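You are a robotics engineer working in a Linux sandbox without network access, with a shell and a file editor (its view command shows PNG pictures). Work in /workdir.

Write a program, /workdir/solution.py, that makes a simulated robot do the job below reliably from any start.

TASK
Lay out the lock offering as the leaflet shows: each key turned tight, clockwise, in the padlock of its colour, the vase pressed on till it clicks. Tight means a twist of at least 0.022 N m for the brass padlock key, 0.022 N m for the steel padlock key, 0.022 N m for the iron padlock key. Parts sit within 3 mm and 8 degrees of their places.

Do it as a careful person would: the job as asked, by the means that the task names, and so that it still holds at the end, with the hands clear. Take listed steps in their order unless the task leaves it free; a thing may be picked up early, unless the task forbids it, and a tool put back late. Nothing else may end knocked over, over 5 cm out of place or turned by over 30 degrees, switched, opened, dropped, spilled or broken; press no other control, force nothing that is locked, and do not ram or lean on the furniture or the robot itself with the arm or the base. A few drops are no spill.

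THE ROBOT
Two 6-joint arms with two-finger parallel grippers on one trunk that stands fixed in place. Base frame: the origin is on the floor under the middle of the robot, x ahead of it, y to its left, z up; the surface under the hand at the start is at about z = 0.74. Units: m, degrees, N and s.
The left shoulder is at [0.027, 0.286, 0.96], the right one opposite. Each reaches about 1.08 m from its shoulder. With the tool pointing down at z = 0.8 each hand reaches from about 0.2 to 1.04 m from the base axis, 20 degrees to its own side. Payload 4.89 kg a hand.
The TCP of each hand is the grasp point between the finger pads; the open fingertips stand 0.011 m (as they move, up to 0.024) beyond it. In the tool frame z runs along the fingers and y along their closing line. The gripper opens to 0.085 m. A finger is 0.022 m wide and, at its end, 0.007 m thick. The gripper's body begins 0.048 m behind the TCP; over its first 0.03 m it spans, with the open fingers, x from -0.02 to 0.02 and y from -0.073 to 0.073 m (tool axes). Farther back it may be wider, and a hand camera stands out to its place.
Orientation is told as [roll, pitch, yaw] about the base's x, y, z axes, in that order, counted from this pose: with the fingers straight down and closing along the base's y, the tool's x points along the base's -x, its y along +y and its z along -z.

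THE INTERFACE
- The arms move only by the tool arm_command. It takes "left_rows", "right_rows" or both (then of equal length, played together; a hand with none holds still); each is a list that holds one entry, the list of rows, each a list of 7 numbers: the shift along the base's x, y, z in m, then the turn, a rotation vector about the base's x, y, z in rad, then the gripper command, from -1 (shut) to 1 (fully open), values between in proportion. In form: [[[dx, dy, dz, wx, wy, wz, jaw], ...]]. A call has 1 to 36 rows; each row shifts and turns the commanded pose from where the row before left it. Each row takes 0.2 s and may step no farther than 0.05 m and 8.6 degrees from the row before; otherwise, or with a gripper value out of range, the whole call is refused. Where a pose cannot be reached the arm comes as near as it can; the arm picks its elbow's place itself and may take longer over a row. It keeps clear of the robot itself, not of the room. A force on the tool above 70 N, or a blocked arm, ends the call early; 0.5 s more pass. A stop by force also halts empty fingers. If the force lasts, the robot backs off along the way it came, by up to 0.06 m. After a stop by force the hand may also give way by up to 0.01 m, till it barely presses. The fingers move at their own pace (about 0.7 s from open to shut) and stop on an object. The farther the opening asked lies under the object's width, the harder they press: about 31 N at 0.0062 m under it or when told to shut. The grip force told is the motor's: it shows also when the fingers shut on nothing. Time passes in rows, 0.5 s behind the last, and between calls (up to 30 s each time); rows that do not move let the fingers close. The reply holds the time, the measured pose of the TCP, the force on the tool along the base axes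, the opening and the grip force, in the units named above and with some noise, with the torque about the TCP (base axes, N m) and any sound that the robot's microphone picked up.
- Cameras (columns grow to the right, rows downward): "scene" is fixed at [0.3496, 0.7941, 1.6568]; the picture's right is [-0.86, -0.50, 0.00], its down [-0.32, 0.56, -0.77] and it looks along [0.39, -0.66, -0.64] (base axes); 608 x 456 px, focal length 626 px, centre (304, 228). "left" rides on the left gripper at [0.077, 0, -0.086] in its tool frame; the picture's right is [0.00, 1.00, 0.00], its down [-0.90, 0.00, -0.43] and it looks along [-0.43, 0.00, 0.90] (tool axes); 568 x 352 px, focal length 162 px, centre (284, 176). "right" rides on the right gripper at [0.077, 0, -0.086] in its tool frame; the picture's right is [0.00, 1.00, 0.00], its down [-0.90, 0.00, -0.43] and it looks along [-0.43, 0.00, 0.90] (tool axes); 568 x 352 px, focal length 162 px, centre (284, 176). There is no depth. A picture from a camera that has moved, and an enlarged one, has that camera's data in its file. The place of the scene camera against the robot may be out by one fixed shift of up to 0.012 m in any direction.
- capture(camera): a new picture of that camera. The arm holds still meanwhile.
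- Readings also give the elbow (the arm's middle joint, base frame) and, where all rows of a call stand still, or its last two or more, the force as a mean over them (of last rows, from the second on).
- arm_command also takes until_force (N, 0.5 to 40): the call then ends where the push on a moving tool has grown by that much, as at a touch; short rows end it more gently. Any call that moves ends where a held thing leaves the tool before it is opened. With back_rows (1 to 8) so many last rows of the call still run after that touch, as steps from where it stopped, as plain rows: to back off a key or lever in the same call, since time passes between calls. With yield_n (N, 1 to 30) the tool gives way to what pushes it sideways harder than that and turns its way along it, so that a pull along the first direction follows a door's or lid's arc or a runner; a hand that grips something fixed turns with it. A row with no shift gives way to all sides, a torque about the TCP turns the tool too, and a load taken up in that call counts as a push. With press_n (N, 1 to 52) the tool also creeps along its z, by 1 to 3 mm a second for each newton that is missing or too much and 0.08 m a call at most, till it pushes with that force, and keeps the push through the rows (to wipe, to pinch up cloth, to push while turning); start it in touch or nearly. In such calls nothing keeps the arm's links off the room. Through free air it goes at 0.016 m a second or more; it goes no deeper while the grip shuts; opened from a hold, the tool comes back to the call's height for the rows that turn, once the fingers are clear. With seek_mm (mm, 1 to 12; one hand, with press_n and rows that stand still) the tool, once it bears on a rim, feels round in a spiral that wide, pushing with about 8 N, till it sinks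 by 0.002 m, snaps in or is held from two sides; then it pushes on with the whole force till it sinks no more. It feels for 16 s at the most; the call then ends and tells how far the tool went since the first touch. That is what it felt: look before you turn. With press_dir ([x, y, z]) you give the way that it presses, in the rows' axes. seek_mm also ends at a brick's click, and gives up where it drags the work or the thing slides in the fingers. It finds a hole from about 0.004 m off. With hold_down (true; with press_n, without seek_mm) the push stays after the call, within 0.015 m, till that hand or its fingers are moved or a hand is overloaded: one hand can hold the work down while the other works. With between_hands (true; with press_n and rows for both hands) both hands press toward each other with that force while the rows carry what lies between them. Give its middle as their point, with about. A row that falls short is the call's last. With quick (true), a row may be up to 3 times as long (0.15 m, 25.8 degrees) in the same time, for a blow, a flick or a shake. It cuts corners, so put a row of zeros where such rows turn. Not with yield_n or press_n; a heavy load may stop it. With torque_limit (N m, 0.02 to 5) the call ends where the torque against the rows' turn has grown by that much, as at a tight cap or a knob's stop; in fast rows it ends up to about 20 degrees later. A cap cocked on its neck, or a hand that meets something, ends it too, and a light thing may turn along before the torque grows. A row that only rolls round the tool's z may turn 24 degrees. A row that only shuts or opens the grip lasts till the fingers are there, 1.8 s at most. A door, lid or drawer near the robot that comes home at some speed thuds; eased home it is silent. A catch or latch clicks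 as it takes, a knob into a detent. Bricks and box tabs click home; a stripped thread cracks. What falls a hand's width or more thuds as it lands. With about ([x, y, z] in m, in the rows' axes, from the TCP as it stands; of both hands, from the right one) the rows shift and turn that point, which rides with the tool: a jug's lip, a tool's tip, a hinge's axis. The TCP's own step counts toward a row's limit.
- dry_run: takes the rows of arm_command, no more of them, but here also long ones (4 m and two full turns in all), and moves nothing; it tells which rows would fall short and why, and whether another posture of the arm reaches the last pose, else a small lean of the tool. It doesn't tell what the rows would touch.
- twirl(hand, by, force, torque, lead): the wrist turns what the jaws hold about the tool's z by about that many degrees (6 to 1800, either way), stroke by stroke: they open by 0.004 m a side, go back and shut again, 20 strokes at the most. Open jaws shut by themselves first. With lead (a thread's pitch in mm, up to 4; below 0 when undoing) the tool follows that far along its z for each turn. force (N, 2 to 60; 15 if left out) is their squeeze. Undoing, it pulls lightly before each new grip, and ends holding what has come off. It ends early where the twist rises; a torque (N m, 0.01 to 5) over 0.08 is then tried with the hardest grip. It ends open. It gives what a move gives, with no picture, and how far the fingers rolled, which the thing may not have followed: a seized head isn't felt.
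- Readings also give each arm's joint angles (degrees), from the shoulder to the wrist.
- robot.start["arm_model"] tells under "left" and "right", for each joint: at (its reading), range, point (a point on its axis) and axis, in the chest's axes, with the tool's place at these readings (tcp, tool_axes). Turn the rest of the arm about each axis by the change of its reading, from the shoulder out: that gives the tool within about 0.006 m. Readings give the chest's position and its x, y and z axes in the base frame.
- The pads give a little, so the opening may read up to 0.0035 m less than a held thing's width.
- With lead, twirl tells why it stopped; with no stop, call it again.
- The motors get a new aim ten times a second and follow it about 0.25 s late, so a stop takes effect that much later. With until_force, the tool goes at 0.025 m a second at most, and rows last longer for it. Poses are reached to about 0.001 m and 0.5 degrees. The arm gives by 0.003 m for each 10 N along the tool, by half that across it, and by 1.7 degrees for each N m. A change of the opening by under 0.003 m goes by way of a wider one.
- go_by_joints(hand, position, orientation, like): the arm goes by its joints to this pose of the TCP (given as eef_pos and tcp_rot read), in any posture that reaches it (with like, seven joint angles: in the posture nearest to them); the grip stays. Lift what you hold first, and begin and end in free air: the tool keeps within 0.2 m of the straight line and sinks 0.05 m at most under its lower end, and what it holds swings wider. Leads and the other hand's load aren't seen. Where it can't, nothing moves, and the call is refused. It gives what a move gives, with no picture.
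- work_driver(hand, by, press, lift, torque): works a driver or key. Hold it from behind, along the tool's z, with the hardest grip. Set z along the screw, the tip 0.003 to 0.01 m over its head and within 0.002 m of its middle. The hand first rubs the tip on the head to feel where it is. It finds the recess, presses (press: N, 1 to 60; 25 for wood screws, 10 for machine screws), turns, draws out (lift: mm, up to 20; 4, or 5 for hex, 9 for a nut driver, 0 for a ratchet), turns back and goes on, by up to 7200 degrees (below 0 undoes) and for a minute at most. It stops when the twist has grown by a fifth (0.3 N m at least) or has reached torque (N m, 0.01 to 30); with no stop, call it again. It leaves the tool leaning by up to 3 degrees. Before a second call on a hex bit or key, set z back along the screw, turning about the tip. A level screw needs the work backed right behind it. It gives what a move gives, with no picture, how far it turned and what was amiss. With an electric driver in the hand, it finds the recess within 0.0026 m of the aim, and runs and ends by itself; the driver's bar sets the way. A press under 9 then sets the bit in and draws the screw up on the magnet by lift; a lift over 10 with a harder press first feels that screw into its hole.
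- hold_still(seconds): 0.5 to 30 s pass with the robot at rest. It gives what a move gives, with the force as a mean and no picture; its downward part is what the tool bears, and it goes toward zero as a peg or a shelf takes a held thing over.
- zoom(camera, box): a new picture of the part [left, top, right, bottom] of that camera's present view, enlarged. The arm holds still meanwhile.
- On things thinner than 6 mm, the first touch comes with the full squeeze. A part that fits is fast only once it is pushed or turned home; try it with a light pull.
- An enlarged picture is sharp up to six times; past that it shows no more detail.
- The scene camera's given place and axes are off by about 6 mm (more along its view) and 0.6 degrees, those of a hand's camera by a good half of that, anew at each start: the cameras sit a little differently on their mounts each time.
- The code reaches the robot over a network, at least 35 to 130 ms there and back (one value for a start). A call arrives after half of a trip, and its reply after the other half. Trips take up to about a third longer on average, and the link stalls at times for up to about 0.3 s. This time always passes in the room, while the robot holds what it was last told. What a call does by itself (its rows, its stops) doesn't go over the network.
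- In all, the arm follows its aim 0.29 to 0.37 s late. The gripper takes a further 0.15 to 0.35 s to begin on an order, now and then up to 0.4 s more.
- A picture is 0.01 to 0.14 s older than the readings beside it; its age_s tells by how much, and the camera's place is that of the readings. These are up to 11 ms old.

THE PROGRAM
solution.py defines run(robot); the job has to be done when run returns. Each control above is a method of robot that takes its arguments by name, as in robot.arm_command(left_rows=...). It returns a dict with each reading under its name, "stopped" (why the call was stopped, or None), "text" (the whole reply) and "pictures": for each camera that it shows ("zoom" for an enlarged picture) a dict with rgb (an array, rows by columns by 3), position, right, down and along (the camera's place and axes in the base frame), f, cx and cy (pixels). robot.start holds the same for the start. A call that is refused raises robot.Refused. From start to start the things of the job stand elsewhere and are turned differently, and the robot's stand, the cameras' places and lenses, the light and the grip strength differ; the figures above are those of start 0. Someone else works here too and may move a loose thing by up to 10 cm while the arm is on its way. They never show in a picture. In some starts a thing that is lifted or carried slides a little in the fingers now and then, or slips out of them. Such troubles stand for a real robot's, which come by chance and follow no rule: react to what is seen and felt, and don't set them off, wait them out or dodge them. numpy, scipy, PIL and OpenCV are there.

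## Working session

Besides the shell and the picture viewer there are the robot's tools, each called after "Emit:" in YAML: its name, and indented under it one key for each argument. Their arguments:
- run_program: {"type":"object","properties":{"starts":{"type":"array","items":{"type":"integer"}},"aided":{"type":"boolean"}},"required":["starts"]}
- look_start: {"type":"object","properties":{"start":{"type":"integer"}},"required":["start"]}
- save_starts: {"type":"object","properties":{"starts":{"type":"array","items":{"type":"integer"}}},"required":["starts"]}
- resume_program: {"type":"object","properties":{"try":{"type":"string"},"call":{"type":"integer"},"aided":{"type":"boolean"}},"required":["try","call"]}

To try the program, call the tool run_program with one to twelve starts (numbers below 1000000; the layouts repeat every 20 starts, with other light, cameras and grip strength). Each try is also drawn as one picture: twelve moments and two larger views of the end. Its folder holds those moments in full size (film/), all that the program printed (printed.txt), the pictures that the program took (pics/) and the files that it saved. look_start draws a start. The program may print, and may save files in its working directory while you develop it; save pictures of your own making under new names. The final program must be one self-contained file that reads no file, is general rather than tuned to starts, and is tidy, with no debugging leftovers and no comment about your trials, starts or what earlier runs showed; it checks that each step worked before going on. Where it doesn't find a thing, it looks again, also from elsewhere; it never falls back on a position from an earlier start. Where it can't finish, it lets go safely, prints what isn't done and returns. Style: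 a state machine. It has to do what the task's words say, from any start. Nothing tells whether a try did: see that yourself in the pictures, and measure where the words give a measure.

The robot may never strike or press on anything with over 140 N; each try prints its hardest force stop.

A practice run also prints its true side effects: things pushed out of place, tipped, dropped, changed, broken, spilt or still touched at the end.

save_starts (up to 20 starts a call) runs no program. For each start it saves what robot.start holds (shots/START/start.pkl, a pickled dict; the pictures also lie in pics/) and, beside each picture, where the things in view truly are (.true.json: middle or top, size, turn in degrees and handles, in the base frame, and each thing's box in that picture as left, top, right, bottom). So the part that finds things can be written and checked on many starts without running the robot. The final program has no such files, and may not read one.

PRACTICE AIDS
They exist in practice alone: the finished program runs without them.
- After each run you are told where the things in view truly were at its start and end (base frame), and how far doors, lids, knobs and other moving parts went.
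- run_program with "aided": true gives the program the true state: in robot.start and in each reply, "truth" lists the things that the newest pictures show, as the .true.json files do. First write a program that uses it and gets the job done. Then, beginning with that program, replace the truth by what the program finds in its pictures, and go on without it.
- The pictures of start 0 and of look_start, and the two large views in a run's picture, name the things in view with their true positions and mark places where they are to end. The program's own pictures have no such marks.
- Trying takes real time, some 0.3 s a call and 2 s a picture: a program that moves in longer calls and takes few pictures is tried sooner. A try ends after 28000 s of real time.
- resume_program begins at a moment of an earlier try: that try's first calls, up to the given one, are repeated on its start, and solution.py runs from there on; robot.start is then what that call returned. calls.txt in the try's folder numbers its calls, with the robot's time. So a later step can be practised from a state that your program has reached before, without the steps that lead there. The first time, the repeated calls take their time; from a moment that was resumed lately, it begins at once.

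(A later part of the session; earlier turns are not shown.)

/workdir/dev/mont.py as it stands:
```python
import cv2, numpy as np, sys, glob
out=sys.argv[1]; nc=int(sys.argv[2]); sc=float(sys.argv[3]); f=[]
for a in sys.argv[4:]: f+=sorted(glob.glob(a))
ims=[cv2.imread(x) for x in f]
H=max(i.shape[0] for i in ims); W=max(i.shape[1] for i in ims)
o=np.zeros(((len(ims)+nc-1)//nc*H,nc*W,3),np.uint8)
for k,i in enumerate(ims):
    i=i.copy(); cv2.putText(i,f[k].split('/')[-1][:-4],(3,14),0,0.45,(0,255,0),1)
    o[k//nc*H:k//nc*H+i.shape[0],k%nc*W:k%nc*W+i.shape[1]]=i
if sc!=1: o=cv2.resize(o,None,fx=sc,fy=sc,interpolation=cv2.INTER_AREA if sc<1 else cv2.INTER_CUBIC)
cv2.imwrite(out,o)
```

```bash
cd /workdir/dev; OMP_NUM_THREADS=1 timeout 560 python3 r3.py 2>&1 | tail -9 | head -6 | cut -c1-160
```

```text
BAD start9:173 steel padlock key s 0.11 err 9.2 tilt 66/81 R43 2s
ok  start9:262 brass padlock key s 0.25 err 0.8 tilt 81/80 R222 1s
BAD start9:304 brass padlock key s 0.21 err 15.1 tilt 23/80 R222 1s
ok  start9:309 iron padlock key s 0.36 err 0.8 tilt 95/95 R46 1s
ok  start9:245 iron padlock key s 0.36 err 0.5 tilt 96/94 R47 2s
70 55 [0.25 0.28 0.33 0.36 0.36 0.36 0.38 0.38 0.39 0.39 0.39 0.4  0.4  0.41
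```

Emit:
run_program:
  starts: [272,273,274,275,276,277,278,279,260,261]

```text
start 272: the program ran to its end; ended at 1189 s after 609 calls; force stops 0; side effects: none; picture: runs/036_start272/film.png
truly, at the start (base frame, m): copper lock dish middle [0.685, 0.065, 0.769], turned -90.0 degrees; brass padlock middle [0.49, 0.239, 0.749], turned 22.0 degrees; steel padlock middle [0.786, 0.314, 0.758], turned -109.0 degrees; iron padlock middle [0.703, 0.298, 0.758], turned 17.0 degrees; kumkum cup middle [0.844, -0.197, 0.754], turned -116.0 degrees; turmeric cup middle [0.671, -0.248, 0.754], turned 93.0 degrees; rice cup middle [0.731, -0.261, 0.754], turned -10.0 degrees; pink rose middle [0.574, -0.228, 0.766], turned 32.0 degrees; brass padlock key middle [0.777, -0.13, 0.775], turned -90.0 degrees; steel padlock key middle [0.777, -0.175, 0.775], turned -90.0 degrees; iron padlock key middle [0.777, -0.085, 0.775], turned -90.0 degrees; brass bud vase middle [0.501, -0.049, 0.761], turned 141.0 degrees; blue felt board middle [0.685, 0.065, 0.754], turned -90.0 degrees; lock offering leaflet middle [0.938, 0.141, 0.873], turned -90.0 degrees
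truly, at the end (base frame, m): copper lock dish middle [0.685, 0.066, 0.769], turned -91.0 degrees; brass padlock middle [0.742, 0.065, 0.776], turned -1.0 degrees; steel padlock middle [0.658, 0.116, 0.776], turned 119.0 degrees; iron padlock middle [0.657, 0.017, 0.776], turned -121.0 degrees; kumkum cup middle [0.718, 0.12, 0.781], turned 99.0 degrees; turmeric cup middle [0.717, 0.012, 0.781], turned 93.0 degrees; rice cup middle [0.623, 0.067, 0.781], turned -17.0 degrees; pink rose middle [0.685, 0.066, 0.817], turned 61.0 degrees; brass padlock key middle [0.732, 0.065, 0.795], turned 180.0 degrees; steel padlock key middle [0.663, 0.107, 0.795], turned 119.0 degrees; iron padlock key middle [0.662, 0.025, 0.795], turned 58.0 degrees; brass bud vase middle [0.685, 0.066, 0.792], turned 140.0 degrees
brass padlock: 0.4 mm off, -0.4 mm up, tilted 1.9, turned 0.8
iron padlock: 0.1 mm off, -0.6 mm up, tilted 0.4, turned -0.2
steel padlock: 0.4 mm off, -0.1 mm up, tilted 0.7, turned -0.1
steel key: 0.2 mm off, 0.8 mm up, tilted 1.9, turned 0.4
steel key: turned by 188 degrees, to a twist of 0.097 N m
steel key: 0.2 mm off, 0.3 mm up, tilted 1.6, turned -0.1
steel padlock: 0.6 mm off, -0.4 mm up, tilted 0.5, turned -7.0
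steel padlock: 0.3 mm off, -0.5 mm up, tilted 0.7, turned -0.3
brass key: 0.7 mm off, 0.3 mm up, tilted 1.2, turned -0.3
brass key: turned by 186 degrees, to a twist of 0.107 N m
brass key: 0.3 mm off, 0.1 mm up, tilted 3.3, turned -0.3
brass padlock: 0.7 mm off, -0.5 mm up, tilted 1.5, turned -5.2
brass padlock: 0.7 mm off, -0.8 mm up, tilted 2.2, turned 0.5
iron key: 0.2 mm off, 0.5 mm up, tilted 2.2, turned -0.8
iron key: turned by 186 degrees, to a twist of 0.065 N m
iron key: 0.1 mm off, -0.3 mm up, tilted 3.1, turned 0.2
iron padlock: 0.4 mm off, -0.5 mm up, tilted 0.4, turned -5.7
iron padlock: 0.5 mm off, -0.6 mm up, tilted 0.8, turned -0.4
turmeric cup: 0.3 mm off, -0.5 mm up, tilted 2.3, turned 0.0
rice cup: 0.2 mm off, -0.1 mm up, tilted 1.8, turned 0.0
kumkum cup, pick: it slipped out of the fingers
kumkum cup: 0.3 mm off, -0.5 mm up, tilted 1.6, turned 0.0
vase: 0.1 mm off, -0.3 mm up, tilted 0.7, turned 0.0
rose: 0.6 mm off, -0.6 mm up, tilted 5.6, turned 0.0
The lock offering is laid out.

start 273: the program ran to its end; ended at 1074 s after 598 calls; force stops 0; side effects: none; picture: runs/036_start273/film.png
truly, at the start (base frame, m): copper lock dish middle [0.835, 0.065, 0.769], turned -90.0 degrees; brass padlock middle [0.915, 0.277, 0.758], turned 41.0 degrees; steel padlock middle [0.597, 0.128, 0.749], turned 79.0 degrees; iron padlock middle [0.573, 0.018, 0.749], turned -124.0 degrees; kumkum cup middle [0.865, -0.253, 0.754], turned 26.0 degrees; turmeric cup middle [0.803, -0.178, 0.763], turned 25.0 degrees; rice cup middle [0.727, -0.142, 0.763], turned -9.0 degrees; pink rose middle [0.802, -0.257, 0.766], turned -151.0 degrees; brass padlock key middle [0.927, -0.13, 0.775], turned -90.0 degrees; steel padlock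 key middle [0.927, -0.175, 0.775], turned -90.0 degrees; iron padlock key middle [0.927, -0.085, 0.775], turned -90.0 degrees; brass bud vase middle [1.067, -0.2, 0.761], turned 96.0 degrees; blue felt board middle [0.835, 0.065, 0.754], turned -90.0 degrees
truly, at the end (base frame, m): copper lock dish middle [0.835, 0.065, 0.769], turned -90.0 degrees; brass padlock middle [0.892, 0.065, 0.776], turned 1.0 degrees; steel padlock middle [0.806, 0.114, 0.776], turned 120.0 degrees; iron padlock middle [0.806, 0.015, 0.776], turned -120.0 degrees; kumkum cup middle [0.866, 0.119, 0.781], turned 146.0 degrees; turmeric cup middle [0.866, 0.011, 0.781], turned 41.0 degrees; rice cup middle [0.772, 0.064, 0.781], turned -9.0 degrees; pink rose middle [0.835, 0.064, 0.817], turned -46.0 degrees; brass padlock key middle [0.882, 0.065, 0.795], turned 2.0 degrees; steel padlock key middle [0.811, 0.106, 0.795], turned 119.0 degrees; iron padlock key middle [0.811, 0.024, 0.795], turned 60.0 degrees; brass bud vase middle [0.835, 0.065, 0.792], turned 140.0 degrees
steel padlock: 0.2 mm off, -0.5 mm up, tilted 0.1, turned -0.3
iron padlock: 0.7 mm off, -0.5 mm up, tilted 0.5, turned 0.1
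brass padlock: 0.6 mm off, -0.7 mm up, tilted 0.5, turned 0.6
steel key: 0.1 mm off, 0.6 mm up, tilted 1.6, turned 0.2
steel key: turned by 189 degrees, to a twist of 0.072 N m
steel key: 0.0 mm off, 0.0 mm up, tilted 1.0, turned -1.6
steel padlock: 0.7 mm off, -0.6 mm up, tilted 0.1, turned -6.6
steel padlock: 0.9 mm off, -0.6 mm up, tilted 1.0, turned -0.7
brass key: 0.5 mm off, 0.1 mm up, tilted 1.6, turned 0.3
brass key: turned by 147 degrees, to a twist of -0.006 N m
brass key: 0.8 mm off, -0.7 mm up, tilted 1.7, turned 36.1
brass key: turned by 39 degrees, to a twist of 0.088 N m
brass key: 0.5 mm off, 0.1 mm up, tilted 1.3, turned -0.1
brass padlock: 0.9 mm off, -0.9 mm up, tilted 0.6, turned -6.1
brass padlock: 0.7 mm off, -0.7 mm up, tilted 1.3, turned 0.9
iron key: 0.2 mm off, 0.8 mm up, tilted 2.1, turned -1.5
iron key: turned by 185 degrees, to a twist of 0.070 N m
iron key: 0.2 mm off, 0.2 mm up, tilted 1.9, turned -0.4
iron padlock: 0.6 mm off, -0.5 mm up, tilted 0.5, turned -6.1
iron padlock: 0.6 mm off, -0.6 mm up, tilted 0.1, turned 0.3
turmeric cup: 0.2 mm off, -0.9 mm up, tilted 0.8, turned 0.0
rice cup: 0.4 mm off, -0.2 mm up, tilted 2.0, turned 0.0
kumkum cup: 0.6 mm off, -0.4 mm up, tilted 1.4, turned 0.0
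vase: 0.1 mm off, -0.2 mm up, tilted 0.5, turned 0.0
rose: 0.9 mm off, -0.2 mm up, tilted 4.4, turned 0.0
The lock offering is laid out.

start 274: the program ran to its end; ended at 1149 s after 628 calls; force stops 0; side effects: none; picture: runs/036_start274/film.png
truly, at the start (base frame, m): copper lock dish middle [0.735, 0.065, 0.769], turned -90.0 degrees; brass padlock middle [0.768, 0.248, 0.758], turned -99.0 degrees; steel padlock middle [0.693, 0.382, 0.749], turned 2.0 degrees; iron padlock middle [0.675, 0.27, 0.758], turned -91.0 degrees; kumkum cup middle [0.794, -0.248, 0.754], turned -77.0 degrees; turmeric cup middle [0.562, -0.266, 0.754], turned -71.0 degrees; rice cup middle [0.574, -0.114, 0.754], turned -92.0 degrees; pink rose middle [0.565, -0.197, 0.766], turned -169.0 degrees; brass padlock key middle [0.827, -0.13, 0.775], turned -90.0 degrees; steel padlock key middle [0.827, -0.175, 0.775], turned -90.0 degrees; iron padlock key middle [0.827, -0.085, 0.775], turned -90.0 degrees; brass bud vase middle [0.729, -0.249, 0.761], turned 166.0 degrees; blue felt board middle [0.735, 0.065, 0.754], turned -90.0 degrees
truly, at the end (base frame, m): copper lock dish middle [0.734, 0.065, 0.769], turned -90.0 degrees; brass padlock middle [0.791, 0.064, 0.776], turned 1.0 degrees; steel padlock middle [0.705, 0.114, 0.776], turned 121.0 degrees; iron padlock middle [0.706, 0.016, 0.776], turned -120.0 degrees; kumkum cup middle [0.766, 0.12, 0.781], turned -77.0 degrees; turmeric cup middle [0.765, 0.01, 0.781], turned -70.0 degrees; rice cup middle [0.672, 0.065, 0.781], turned -109.0 degrees; pink rose middle [0.735, 0.065, 0.817], turned -169.0 degrees; brass padlock key middle [0.781, 0.064, 0.795], turned 0.0 degrees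; steel padlock key middle [0.71, 0.106, 0.795], turned 122.0 degrees; iron padlock key middle [0.711, 0.025, 0.795], turned 60.0 degrees; brass bud vase middle [0.734, 0.065, 0.792], turned 166.0 degrees
iron padlock: 0.6 mm off, -0.4 mm up, tilted 0.8, turned 0.3
steel padlock: 0.2 mm off, -0.5 mm up, tilted 0.4, turned -0.6
brass padlock: 0.6 mm off, -0.3 mm up, tilted 0.7, turned 0.1
steel key: 0.2 mm off, 0.8 mm up, tilted 2.5, turned 1.0
steel key: turned by 187 degrees, to a twist of 0.157 N m
steel key: 0.3 mm off, 0.6 mm up, tilted 2.1, turned 1.7
steel padlock: 0.8 mm off, -0.7 mm up, tilted 0.4, turned -7.2
steel padlock: 0.8 mm off, -0.6 mm up, tilted 0.6, turned 1.2
brass key: 0.1 mm off, 0.2 mm up, tilted 0.6, turned -1.4
brass key: turned by 186 degrees, to a twist of 0.114 N m
brass key: 0.2 mm off, -0.1 mm up, tilted 0.6, turned -1.0
brass padlock: 0.8 mm off, -0.9 mm up, tilted 0.5, turned -5.1
brass padlock: 0.7 mm off, -0.8 mm up, tilted 1.7, turned 1.4
iron key: 0.2 mm off, 0.1 mm up, tilted 0.8, turned 0.4
iron key: turned by 188 degrees, to a twist of 0.096 N m
iron key: 0.2 mm off, -0.2 mm up, tilted 1.2, turned 0.9
iron padlock: 0.5 mm off, -0.4 mm up, tilted 0.6, turned -5.9
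iron padlock: 0.6 mm off, -0.6 mm up, tilted 0.4, turned -0.2
turmeric cup: 0.7 mm off, -0.8 mm up, tilted 0.9, turned 0.0
kumkum cup: 0.7 mm off, -0.6 mm up, tilted 1.2, turned 0.0
rice cup: 0.3 mm off, -0.1 mm up, tilted 1.8, turned 0.0
vase: 0.1 mm off, 0.0 mm up, tilted 0.4, turned 0.0
rose: 0.2 mm off, 0.6 mm up, tilted 5.4, turned 0.0
The lock offering is laid out.

start 275: the program ran to its end; ended at 1035 s after 565 calls; force stops 0; side effects: none; picture: runs/036_start275/film.png
truly, at the start (base frame, m): copper lock dish middle [0.685, 0.015, 0.769], turned -90.0 degrees; brass padlock middle [0.742, 0.234, 0.758], turned -8.0 degrees; steel padlock middle [0.593, 0.274, 0.758], turned -149.0 degrees; iron padlock middle [0.559, 0.173, 0.758], turned 166.0 degrees; kumkum cup middle [0.579, -0.172, 0.763], turned 129.0 degrees; turmeric cup middle [0.457, -0.227, 0.754], turned 163.0 degrees; rice cup middle [0.855, -0.247, 0.754], turned 9.0 degrees; pink rose middle [0.626, -0.319, 0.766], turned -99.0 degrees; brass padlock key middle [0.777, -0.18, 0.775], turned -90.0 degrees; steel padlock key middle [0.777, -0.225, 0.775], turned -90.0 degrees; iron padlock key middle [0.777, -0.135, 0.775], turned -90.0 degrees; brass bud vase middle [0.699, -0.291, 0.761], turned 24.0 degrees; blue felt board middle [0.685, 0.015, 0.754], turned -90.0 degrees
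truly, at the end (base frame, m): copper lock dish middle [0.686, 0.015, 0.769], turned -90.0 degrees; brass padlock middle [0.743, 0.015, 0.776], turned -1.0 degrees; steel padlock middle [0.657, 0.065, 0.776], turned 122.0 degrees; iron padlock middle [0.657, -0.034, 0.776], turned -120.0 degrees; kumkum cup middle [0.717, 0.07, 0.781], turned 129.0 degrees; turmeric cup middle [0.717, -0.039, 0.781], turned 163.0 degrees; rice cup middle [0.623, 0.016, 0.781], turned 24.0 degrees; pink rose middle [0.685, 0.016, 0.817], turned -69.0 degrees; brass padlock key middle [0.733, 0.016, 0.795], turned 2.0 degrees; steel padlock key middle [0.663, 0.057, 0.795], turned 124.0 degrees; iron padlock key middle [0.662, -0.026, 0.795], turned 60.0 degrees; brass bud vase middle [0.686, 0.015, 0.792], turned 24.0 degrees
brass padlock: 0.2 mm off, -0.6 mm up, tilted 0.5, turned -0.1
steel padlock: 0.7 mm off, -0.2 mm up, tilted 0.3, turned -0.2
iron padlock: 0.3 mm off, -0.6 mm up, tilted 0.2, turned -0.1
steel key: 0.1 mm off, 0.8 mm up, tilted 2.0, turned 2.3
steel key: turned by 188 degrees, to a twist of 0.103 N m
steel key: 0.2 mm off, 0.3 mm up, tilted 2.1, turned 2.8
steel padlock: 0.8 mm off, -0.7 mm up, tilted 0.2, turned -7.9
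steel padlock: 0.5 mm off, -0.5 mm up, tilted 0.7, turned 2.3
brass key: 0.2 mm off, 0.5 mm up, tilted 0.5, turned 1.1
brass key: turned by 186 degrees, to a twist of 0.073 N m
brass key: 0.3 mm off, 0.1 mm up, tilted 0.7, turned 1.7
brass padlock: 0.5 mm off, -0.8 mm up, tilted 0.2, turned -6.4
brass padlock: 0.4 mm off, -0.7 mm up, tilted 1.1, turned 0.2
iron key: 0.7 mm off, 1.4 mm up, tilted 3.7, turned 1.5
iron key: turned by 188 degrees, to a twist of 0.075 N m
iron key: 0.3 mm off, 0.2 mm up, tilted 1.3, turned -0.7
iron padlock: 0.3 mm off, -0.4 mm up, tilted 0.2, turned -5.9
iron padlock: 0.4 mm off, -0.4 mm up, tilted 0.5, turned 0.1
kumkum cup: 0.3 mm off, -0.2 mm up, tilted 0.7, turned 0.0
turmeric cup: 0.5 mm off, -0.4 mm up, tilted 1.7, turned 0.0
rice cup: 0.6 mm off, -0.2 mm up, tilted 0.4, turned 0.0
vase: 0.3 mm off, -0.2 mm up, tilted 0.8, turned 0.0
rose: 2.1 mm off, 0.5 mm up, tilted 3.0, turned 0.0
The lock offering is laid out.

start 276: the program ran to its end; ended at 1031 s after 607 calls; force stops 0; side effects: none; picture: runs/036_start276/film.png
truly, at the start (base frame, m): copper lock dish middle [0.685, -0.035, 0.769], turned -90.0 degrees; brass padlock middle [0.658, 0.163, 0.758], turned -139.0 degrees; steel padlock middle [0.581, 0.23, 0.758], turned 100.0 degrees; iron padlock middle [0.79, 0.222, 0.758], turned -171.0 degrees; kumkum cup middle [0.432, -0.153, 0.754], turned -89.0 degrees; turmeric cup middle [0.901, -0.284, 0.754], turned -103.0 degrees; rice cup middle [0.706, -0.34, 0.754], turned 69.0 degrees; pink rose middle [0.644, -0.356, 0.766], turned -40.0 degrees; brass padlock key middle [0.777, -0.23, 0.775], turned -90.0 degrees; steel padlock key middle [0.777, -0.275, 0.775], turned -90.0 degrees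; iron padlock key middle [0.777, -0.185, 0.775], turned -90.0 degrees; brass bud vase middle [0.531, -0.045, 0.761], turned -59.0 degrees; blue felt board middle [0.685, -0.035, 0.754], turned -90.0 degrees
truly, at the end (base frame, m): copper lock dish middle [0.684, -0.035, 0.769], turned -90.0 degrees; brass padlock middle [0.741, -0.035, 0.776], turned 0.0 degrees; steel padlock middle [0.656, 0.013, 0.776], turned 122.0 degrees; iron padlock middle [0.656, -0.084, 0.776], turned -120.0 degrees; kumkum cup middle [0.716, 0.019, 0.781], turned -89.0 degrees; turmeric cup middle [0.716, -0.089, 0.781], turned -103.0 degrees; rice cup middle [0.621, -0.035, 0.781], turned 70.0 degrees; pink rose middle [0.684, -0.036, 0.817], turned -24.0 degrees; brass padlock key middle [0.731, -0.035, 0.795], turned -180.0 degrees; steel padlock key middle [0.661, 0.005, 0.795], turned 122.0 degrees; iron padlock key middle [0.661, -0.075, 0.795], turned 62.0 degrees; brass bud vase middle [0.684, -0.035, 0.792], turned -74.0 degrees
brass padlock: 0.1 mm off, -0.8 mm up, tilted 1.4, turned 0.7
steel padlock: 0.5 mm off, -0.2 mm up, tilted 0.4, turned 0.1
iron padlock: 0.2 mm off, -0.6 mm up, tilted 0.3, turned -0.2
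steel key: 0.2 mm off, 0.8 mm up, tilted 1.8, turned 1.4
steel key: turned by 187 degrees, to a twist of 0.083 N m
steel key: 0.3 mm off, 0.4 mm up, tilted 2.0, turned 1.3
steel padlock: 0.6 mm off, -0.7 mm up, tilted 0.3, turned -7.1
steel padlock: 0.5 mm off, -0.4 mm up, tilted 0.3, turned 1.6
brass key: 0.2 mm off, 0.5 mm up, tilted 2.6, turned 0.2
brass key: turned by 187 degrees, to a twist of 0.135 N m
brass key: 0.2 mm off, 0.0 mm up, tilted 3.2, turned 0.5
brass padlock: 0.9 mm off, -0.8 mm up, tilted 1.1, turned -5.8
brass padlock: 0.0 mm off, -0.7 mm up, tilted 2.3, turned 0.2
iron key: 0.4 mm off, 0.2 mm up, tilted 1.9, turned 1.6
iron key: turned by 187 degrees, to a twist of 0.065 N m
iron key: 0.1 mm off, 0.3 mm up, tilted 1.8, turned 1.0
iron padlock: 0.5 mm off, -0.4 mm up, tilted 0.3, turned -5.9
iron padlock: 0.7 mm off, -0.4 mm up, tilted 0.9, turned 0.5
kumkum cup: 0.9 mm off, -0.7 mm up, tilted 0.5, turned 0.0
rice cup: 0.8 mm off, -0.4 mm up, tilted 0.5, turned 0.0
turmeric cup: 0.8 mm off, -0.7 mm up, tilted 0.8, turned 0.0
vase: 0.1 mm off, -0.1 mm up, tilted 0.3, turned 0.0
rose: 2.0 mm off, 1.0 mm up, tilted 3.9, turned 0.0
The lock offering is laid out.

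start 277: the program ran to its end; ended at 1141 s after 614 calls; force stops 0; side effects: none; picture: runs/036_start277/film.png
truly, at the start (base frame, m): copper lock dish middle [0.789, 0.06, 0.769], turned -91.0 degrees; brass padlock middle [0.897, 0.302, 0.758], turned -167.0 degrees; steel padlock middle [0.761, 0.296, 0.758], turned -105.0 degrees; iron padlock middle [0.566, 0.004, 0.749], turned -46.0 degrees; kumkum cup middle [0.568, 0.073, 0.754], turned -83.0 degrees; turmeric cup middle [0.613, -0.069, 0.754], turned -76.0 degrees; rice cup middle [0.664, -0.198, 0.763], turned 51.0 degrees; pink rose middle [0.848, -0.268, 0.766], turned 111.0 degrees; brass padlock key middle [0.879, -0.136, 0.775], turned -91.0 degrees; steel padlock key middle [0.878, -0.181, 0.775], turned -91.0 degrees; iron padlock key middle [0.879, -0.091, 0.775], turned -91.0 degrees; brass bud vase middle [0.687, -0.265, 0.761], turned -35.0 degrees; blue felt board middle [0.789, 0.06, 0.754], turned -91.0 degrees
truly, at the end (base frame, m): copper lock dish middle [0.789, 0.062, 0.769], turned -91.0 degrees; brass padlock middle [0.845, 0.06, 0.776], turned -1.0 degrees; steel padlock middle [0.761, 0.111, 0.776], turned 119.0 degrees; iron padlock middle [0.759, 0.013, 0.776], turned -119.0 degrees; kumkum cup middle [0.822, 0.116, 0.781], turned -84.0 degrees; turmeric cup middle [0.819, 0.007, 0.781], turned -77.0 degrees; rice cup middle [0.726, 0.062, 0.781], turned 64.0 degrees; pink rose middle [0.788, 0.062, 0.817], turned 24.0 degrees; brass padlock key middle [0.835, 0.06, 0.795], turned -180.0 degrees; steel padlock key middle [0.766, 0.102, 0.795], turned 119.0 degrees; iron padlock key middle [0.764, 0.021, 0.795], turned 62.0 degrees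; brass bud vase middle [0.789, 0.062, 0.792], turned -37.0 degrees
iron padlock: 0.5 mm off, -0.4 mm up, tilted 0.6, turned 0.4
steel padlock: 0.4 mm off, -0.1 mm up, tilted 0.6, turned -0.2
brass padlock: 0.7 mm off, -0.1 mm up, tilted 1.4, turned -0.5
steel key: 0.2 mm off, 0.5 mm up, tilted 1.1, turned 0.2
steel key: turned by 188 degrees, to a twist of 0.060 N m
steel key: 0.4 mm off, 0.4 mm up, tilted 0.7, turned 0.4
steel padlock: 0.7 mm off, -0.2 mm up, tilted 0.5, turned -6.8
steel padlock: 0.9 mm off, -0.3 mm up, tilted 0.5, turned 0.1
brass key: 0.2 mm off, 0.3 mm up, tilted 2.7, turned 1.0
brass key: turned by 148 degrees, to a twist of -0.001 N m
brass key: 0.3 mm off, 0.2 mm up, tilted 2.0, turned 36.1
brass key: turned by 40 degrees, to a twist of 0.088 N m
brass key: 0.3 mm off, -0.2 mm up, tilted 1.8, turned 1.4
brass padlock: 0.5 mm off, -0.4 mm up, tilted 1.1, turned -6.7
brass padlock: 0.7 mm off, -0.6 mm up, tilted 2.2, turned 1.2
iron key: 0.6 mm off, 0.6 mm up, tilted 2.2, turned 2.0
iron key: turned by 189 degrees, to a twist of 0.072 N m
iron key: 0.1 mm off, 0.3 mm up, tilted 2.4, turned 1.6
iron padlock: 0.7 mm off, -0.4 mm up, tilted 0.4, turned -6.2
iron padlock: 0.4 mm off, -0.5 mm up, tilted 0.2, turned 1.7
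turmeric cup: 0.7 mm off, -0.2 mm up, tilted 1.0, turned 0.0
kumkum cup: 0.2 mm off, -0.1 mm up, tilted 2.1, turned 0.0
rice cup: 1.0 mm off, -0.1 mm up, tilted 1.3, turned 0.0
vase: 0.2 mm off, 0.2 mm up, tilted 0.2, turned 0.0
rose, pick: it is not where it was
rose: not where it was
rose: 0.6 mm off, -0.9 mm up, tilted 5.1, turned 0.0
The lock offering is laid out.

start 278: the program ran to its end; ended at 1231 s after 596 calls; force stops 0; side effects: none; picture: runs/036_start278/film.png
truly, at the start (base frame, m): copper lock dish middle [0.685, 0.065, 0.769], turned -90.0 degrees; brass padlock middle [0.589, 0.348, 0.752], turned 57.0 degrees; steel padlock middle [0.486, 0.173, 0.749], turned 122.0 degrees; iron padlock middle [0.576, 0.215, 0.758], turned -11.0 degrees; kumkum cup middle [0.496, 0.104, 0.754], turned -3.0 degrees; turmeric cup middle [0.418, 0.053, 0.754], turned -144.0 degrees; rice cup middle [0.685, -0.103, 0.763], turned 178.0 degrees; pink rose middle [0.641, -0.241, 0.766], turned -4.0 degrees; brass padlock key middle [0.777, -0.13, 0.775], turned -90.0 degrees; steel padlock key middle [0.777, -0.175, 0.775], turned -90.0 degrees; iron padlock key middle [0.777, -0.085, 0.775], turned -90.0 degrees; brass bud vase middle [0.858, -0.145, 0.751], turned 76.0 degrees; blue felt board middle [0.685, 0.065, 0.754], turned -90.0 degrees
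truly, at the end (base frame, m): copper lock dish middle [0.685, 0.065, 0.769], turned -90.0 degrees; brass padlock middle [0.742, 0.065, 0.776], turned 0.0 degrees; steel padlock middle [0.656, 0.115, 0.776], turned 121.0 degrees; iron padlock middle [0.656, 0.016, 0.776], turned -120.0 degrees; kumkum cup middle [0.716, 0.12, 0.781], turned -3.0 degrees; turmeric cup middle [0.716, 0.01, 0.781], turned -144.0 degrees; rice cup middle [0.622, 0.066, 0.781], turned 178.0 degrees; pink rose middle [0.685, 0.066, 0.817], turned -4.0 degrees; brass padlock key middle [0.732, 0.065, 0.795], turned 1.0 degrees; steel padlock key middle [0.661, 0.106, 0.795], turned 120.0 degrees; iron padlock key middle [0.661, 0.024, 0.795], turned 60.0 degrees; brass bud vase middle [0.685, 0.065, 0.792], turned 69.0 degrees
steel padlock: 0.6 mm off, -0.4 mm up, tilted 0.3, turned 0.2
iron padlock: 0.8 mm off, 0.1 mm up, tilted 0.9, turned 3.8
iron padlock: 0.7 mm off, -0.6 mm up, tilted 0.5, turned -2.6
brass padlock: 0.4 mm off, -0.5 mm up, tilted 1.8, turned 0.8
steel key: 0.2 mm off, 0.6 mm up, tilted 0.9, turned -0.1
steel key: turned by 188 degrees, to a twist of 0.075 N m
steel key: 0.2 mm off, 0.1 mm up, tilted 1.3, turned -0.0
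steel padlock: 0.6 mm off, -0.4 mm up, tilted 0.4, turned -6.9
steel padlock: 0.6 mm off, -0.3 mm up, tilted 0.5, turned 0.9
brass key: 0.3 mm off, 0.4 mm up, tilted 3.7, turned -1.4
brass key: turned by 186 degrees, to a twist of 0.066 N m
brass key: 0.6 mm off, 0.2 mm up, tilted 1.5, turned -1.3
brass padlock: 0.7 mm off, -0.6 mm up, tilted 1.5, turned -5.0
brass padlock: 0.8 mm off, -0.6 mm up, tilted 2.0, turned 1.1
iron key: 0.3 mm off, -0.0 mm up, tilted 2.3, turned -0.8
iron key: turned by 184 degrees, to a twist of 0.101 N m
iron key: 0.2 mm off, -0.0 mm up, tilted 2.8, turned 0.0
iron padlock: 0.6 mm off, -0.6 mm up, tilted 0.5, turned -6.1
iron padlock: 0.4 mm off, -0.6 mm up, tilted 0.6, turned -0.2
rice cup: 0.5 mm off, -0.2 mm up, tilted 1.2, turned 0.0
turmeric cup: 0.7 mm off, -0.5 mm up, tilted 1.5, turned 0.0
kumkum cup: 0.4 mm off, -0.3 mm up, tilted 0.9, turned 0.0
vase, pick: it slipped out of the fingers
vase: 0.0 mm off, -0.4 mm up, tilted 0.6, turned 0.0
rose: 0.5 mm off, 0.1 mm up, tilted 5.4, turned 0.0
The lock offering is laid out.

start 279: the program ran to its end; ended at 1230 s after 641 calls; force stops 0; side effects: none; picture: runs/036_start279/film.png
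truly, at the start (base frame, m): copper lock dish middle [0.735, -0.035, 0.769], turned -90.0 degrees; brass padlock middle [0.527, -0.001, 0.749], turned -4.0 degrees; steel padlock middle [0.692, 0.142, 0.758], turned -141.0 degrees; iron padlock middle [0.517, 0.095, 0.749], turned 44.0 degrees; kumkum cup middle [0.812, -0.353, 0.754], turned -15.0 degrees; turmeric cup middle [0.739, -0.367, 0.754], turned -7.0 degrees; rice cup middle [0.526, -0.092, 0.754], turned -86.0 degrees; pink rose middle [0.582, -0.09, 0.766], turned 105.0 degrees; brass padlock key middle [0.827, -0.23, 0.775], turned -90.0 degrees; steel padlock key middle [0.827, -0.275, 0.775], turned -90.0 degrees; iron padlock key middle [0.827, -0.185, 0.775], turned -90.0 degrees; brass bud vase middle [0.902, -0.323, 0.761], turned 118.0 degrees; blue felt board middle [0.735, -0.035, 0.754], turned -90.0 degrees
truly, at the end (base frame, m): copper lock dish middle [0.735, -0.035, 0.769], turned -90.0 degrees; brass padlock middle [0.792, -0.036, 0.776], turned 0.0 degrees; steel padlock middle [0.706, 0.015, 0.776], turned 120.0 degrees; iron padlock middle [0.706, -0.085, 0.776], turned -120.0 degrees; kumkum cup middle [0.766, 0.02, 0.781], turned -15.0 degrees; turmeric cup middle [0.767, -0.09, 0.781], turned 34.0 degrees; rice cup middle [0.672, -0.035, 0.781], turned -86.0 degrees; pink rose middle [0.736, -0.036, 0.817], turned 105.0 degrees; brass padlock key middle [0.782, -0.036, 0.795], turned -178.0 degrees; steel padlock key middle [0.711, 0.006, 0.795], turned 120.0 degrees; iron padlock key middle [0.711, -0.076, 0.795], turned 60.0 degrees; brass bud vase middle [0.735, -0.035, 0.792], turned 119.0 degrees
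brass padlock: 0.4 mm off, -0.4 mm up, tilted 0.9, turned 0.3
steel padlock, pick: the fingers closed to 0.0 mm
steel padlock: 0.6 mm off, -0.3 mm up, tilted 0.2, turned -0.1
iron padlock: 0.6 mm off, -0.4 mm up, tilted 0.9, turned 0.4
steel key: 0.1 mm off, 1.3 mm up, tilted 2.1, turned -0.0
steel key: turned by 188 degrees, to a twist of 0.090 N m
steel key: 0.1 mm off, 0.7 mm up, tilted 1.8, turned 0.8
steel padlock: 0.8 mm off, -0.7 mm up, tilted 0.3, turned -6.4
steel padlock: 0.7 mm off, -0.3 mm up, tilted 1.2, turned 0.7
brass key: 0.4 mm off, 0.5 mm up, tilted 1.5, turned 2.2
brass key: turned by 187 degrees, to a twist of 0.103 N m
brass key: 0.3 mm off, 0.2 mm up, tilted 1.4, turned 1.8
brass padlock: 0.5 mm off, -0.6 mm up, tilted 0.8, turned -5.6
brass padlock: 0.7 mm off, -0.6 mm up, tilted 0.8, turned 0.4
iron key: 0.5 mm off, -0.4 mm up, tilted 2.6, turned 0.0
iron key: turned by 187 degrees, to a twist of 0.070 N m
iron key: 0.5 mm off, -0.8 mm up, tilted 2.4, turned -0.3
iron padlock: 0.6 mm off, -0.4 mm up, tilted 0.7, turned -5.8
iron padlock: 0.5 mm off, -0.3 mm up, tilted 0.2, turned 0.3
turmeric cup, pick: it slipped out of the fingers
turmeric cup: 0.6 mm off, -0.5 mm up, tilted 2.4, turned 0.0
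rice cup: 0.4 mm off, -0.3 mm up, tilted 1.6, turned 0.0
kumkum cup: 0.8 mm off, -0.5 mm up, tilted 0.7, turned 0.0
vase: 0.3 mm off, -0.4 mm up, tilted 0.8, turned 0.0
rose: 1.4 mm off, 0.0 mm up, tilted 7.3, turned 0.0
The lock offering is laid out.

start 260: the program ran to its end; ended at 1221 s after 668 calls; force stops 0; side effects: none; picture: runs/036_start260/film.png
truly, at the start (base frame, m): copper lock dish middle [0.835, -0.035, 0.769], turned -90.0 degrees; brass padlock middle [0.918, 0.134, 0.758], turned 70.0 degrees; steel padlock middle [0.701, 0.124, 0.757], turned -80.0 degrees; iron padlock middle [0.747, 0.222, 0.758], turned -75.0 degrees; kumkum cup middle [0.995, -0.28, 0.754], turned 68.0 degrees; turmeric cup middle [0.604, -0.13, 0.754], turned -28.0 degrees; rice cup middle [0.709, -0.384, 0.754], turned 26.0 degrees; pink rose middle [0.681, 0.011, 0.766], turned 67.0 degrees; brass padlock key middle [0.927, -0.23, 0.775], turned -90.0 degrees; steel padlock key middle [0.927, -0.275, 0.775], turned -90.0 degrees; iron padlock key middle [0.927, -0.185, 0.775], turned -90.0 degrees; brass bud vase middle [0.619, -0.196, 0.761], turned 20.0 degrees
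truly, at the end (base frame, m): copper lock dish middle [0.835, -0.035, 0.769], turned -90.0 degrees; brass padlock middle [0.891, -0.034, 0.776], turned 0.0 degrees; steel padlock middle [0.806, 0.015, 0.776], turned 121.0 degrees; iron padlock middle [0.807, -0.084, 0.776], turned -120.0 degrees; kumkum cup middle [0.867, 0.02, 0.781], turned -49.0 degrees; turmeric cup middle [0.866, -0.089, 0.781], turned -28.0 degrees; rice cup middle [0.772, -0.035, 0.781], turned 26.0 degrees; pink rose middle [0.835, -0.034, 0.817], turned 97.0 degrees; brass padlock key middle [0.881, -0.034, 0.795], turned -179.0 degrees; steel padlock key middle [0.811, 0.006, 0.795], turned 121.0 degrees; iron padlock key middle [0.812, -0.076, 0.795], turned 61.0 degrees; brass bud vase middle [0.835, -0.035, 0.792], turned 20.0 degrees
iron padlock, bring: it cannot be put there as it lies in the fingers
iron padlock: 0.6 mm off, -0.3 mm up, tilted 0.8, turned -0.6
brass padlock: 0.6 mm off, -0.7 mm up, tilted 0.4, turned 0.4
steel padlock: 0.3 mm off, 0.0 mm up, tilted 0.8, turned -0.0
steel key: 0.3 mm off, 0.7 mm up, tilted 1.9, turned 0.7
steel key: turned by 187 degrees, to a twist of 0.110 N m
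steel key: 0.2 mm off, 0.6 mm up, tilted 1.7, turned 1.1
steel padlock: 0.6 mm off, -0.4 mm up, tilted 0.3, turned -6.4
steel padlock: 0.6 mm off, -0.3 mm up, tilted 0.2, turned 0.7
brass key: 0.4 mm off, 0.6 mm up, tilted 1.2, turned 0.6
brass key: turned by 78 degrees, to a twist of 0.001 N m
brass key: 0.3 mm off, 1.1 mm up, tilted 2.5, turned -70.8
brass key: turned by 110 degrees, to a twist of 0.088 N m
brass key: 0.1 mm off, 0.1 mm up, tilted 1.8, turned 0.5
brass padlock: 0.8 mm off, -0.9 mm up, tilted 0.3, turned -6.0
brass padlock: 0.8 mm off, -0.6 mm up, tilted 0.7, turned -0.1
iron key: 0.6 mm off, -0.1 mm up, tilted 1.7, turned 1.6
iron key: turned by 186 degrees, to a twist of 0.065 N m
iron key: 0.8 mm off, 0.7 mm up, tilted 1.4, turned 2.1
iron padlock: 0.1 mm off, -0.4 mm up, tilted 0.3, turned -5.3
iron padlock: 0.5 mm off, -0.5 mm up, tilted 0.1, turned 0.5
turmeric cup: 0.7 mm off, -0.5 mm up, tilted 2.4, turned 0.0
rice cup: 0.7 mm off, -0.2 mm up, tilted 1.2, turned 0.0
kumkum cup: 0.7 mm off, -0.4 mm up, tilted 0.6, turned 0.0
vase: 0.2 mm off, -0.7 mm up, tilted 0.6, turned 0.0
rose: 2.6 mm off, -0.0 mm up, tilted 3.7, turned 0.0
The lock offering is laid out.

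start 261: the program ran to its end; ended at 1225 s after 684 calls; force stops 0; side effects: none; picture: runs/036_start261/film.png
truly, at the start (base frame, m): copper lock dish middle [0.711, -0.014, 0.769], turned 90.0 degrees; brass padlock middle [0.787, 0.206, 0.758], turned -129.0 degrees; steel padlock middle [0.668, 0.22, 0.758], turned 67.0 degrees; iron padlock middle [0.481, 0.026, 0.749], turned -148.0 degrees; kumkum cup middle [0.652, -0.222, 0.763], turned -99.0 degrees; turmeric cup middle [0.477, -0.039, 0.754], turned 177.0 degrees; rice cup middle [0.952, -0.27, 0.754], turned 141.0 degrees; pink rose middle [0.637, -0.335, 0.766], turned -168.0 degrees; brass padlock key middle [0.777, -0.23, 0.775], turned -90.0 degrees; steel padlock key middle [0.777, -0.275, 0.775], turned -90.0 degrees; iron padlock key middle [0.777, -0.185, 0.775], turned -90.0 degrees; brass bud vase middle [0.568, 0.12, 0.769], turned 80.0 degrees; blue felt board middle [0.685, -0.035, 0.754], turned -90.0 degrees
truly, at the end (base frame, m): copper lock dish middle [0.71, -0.013, 0.769], turned 90.0 degrees; brass padlock middle [0.653, -0.013, 0.776], turned 174.0 degrees; steel padlock middle [0.738, -0.063, 0.776], turned -59.0 degrees; iron padlock middle [0.738, 0.037, 0.776], turned 61.0 degrees; kumkum cup middle [0.679, -0.068, 0.781], turned -100.0 degrees; turmeric cup middle [0.678, 0.041, 0.781], turned 177.0 degrees; rice cup middle [0.773, -0.014, 0.781], turned 156.0 degrees; pink rose middle [0.71, -0.014, 0.817], turned 87.0 degrees; brass padlock key middle [0.663, -0.014, 0.795], turned -6.0 degrees; steel padlock key middle [0.733, -0.054, 0.795], turned 121.0 degrees; iron padlock key middle [0.733, 0.028, 0.795], turned 60.0 degrees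; brass bud vase middle [0.71, -0.013, 0.792], turned 81.0 degrees
brass padlock: 0.7 mm off, -0.2 mm up, tilted 0.3, turned -0.2
steel padlock: 0.7 mm off, -0.2 mm up, tilted 0.7, turned 0.4
iron padlock: 0.4 mm off, -0.4 mm up, tilted 0.3, turned -1.0
steel key: 0.0 mm off, 0.6 mm up, tilted 2.0, turned -0.7
steel key: turned by 186 degrees, to a twist of 0.091 N m
steel key: 0.2 mm off, 0.4 mm up, tilted 2.2, turned -0.5
steel padlock: 0.6 mm off, -0.6 mm up, tilted 0.5, turned -5.6
steel padlock: 0.6 mm off, -0.5 mm up, tilted 0.8, turned 1.2
brass key: 0.4 mm off, 0.5 mm up, tilted 2.2, turned -3.5
brass key: turned by 184 degrees, to a twist of 0.073 N m
brass key: 0.5 mm off, -0.1 mm up, tilted 1.8, turned -2.7
brass padlock: 0.7 mm off, -0.3 mm up, tilted 0.4, turned -2.8
iron key: 0.1 mm off, 0.4 mm up, tilted 3.1, turned -1.2
iron key: turned by 186 degrees, to a twist of 0.108 N m
iron key: 0.2 mm off, 0.2 mm up, tilted 2.0, turned -0.1
iron padlock: 0.5 mm off, -0.3 mm up, tilted 0.5, turned -6.8
iron padlock: 0.8 mm off, -0.2 mm up, tilted 0.4, turned 0.1
kumkum cup: 0.4 mm off, -0.3 mm up, tilted 1.4, turned 0.0
turmeric cup: 0.9 mm off, -0.4 mm up, tilted 2.8, turned 0.0
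rice cup: 0.7 mm off, -0.5 mm up, tilted 1.3, turned 0.0
vase: 0.0 mm off, -0.4 mm up, tilted 0.2, turned 0.0
rose, bring: the vase is not where it was
vase: 0.1 mm off, -0.5 mm up, tilted 0.5, turned 0.0
rose, bring: the vase is not where it was
vase: 0.1 mm off, -0.1 mm up, tilted 0.2, turned 0.0
rose: 1.9 mm off, 0.4 mm up, tilted 4.1, turned 0.0
The lock offering is laid out.
```

```bash
cd /workdir; cp solution.py dev/clean_036.py; p=runs/036_start261/pics; f=$(ls $p/*.png | sort -V | tail -37 | head -30); python3 dev/mont.py /tmp/m261.png 6 0.46 $f
```

```text
(no output)
```

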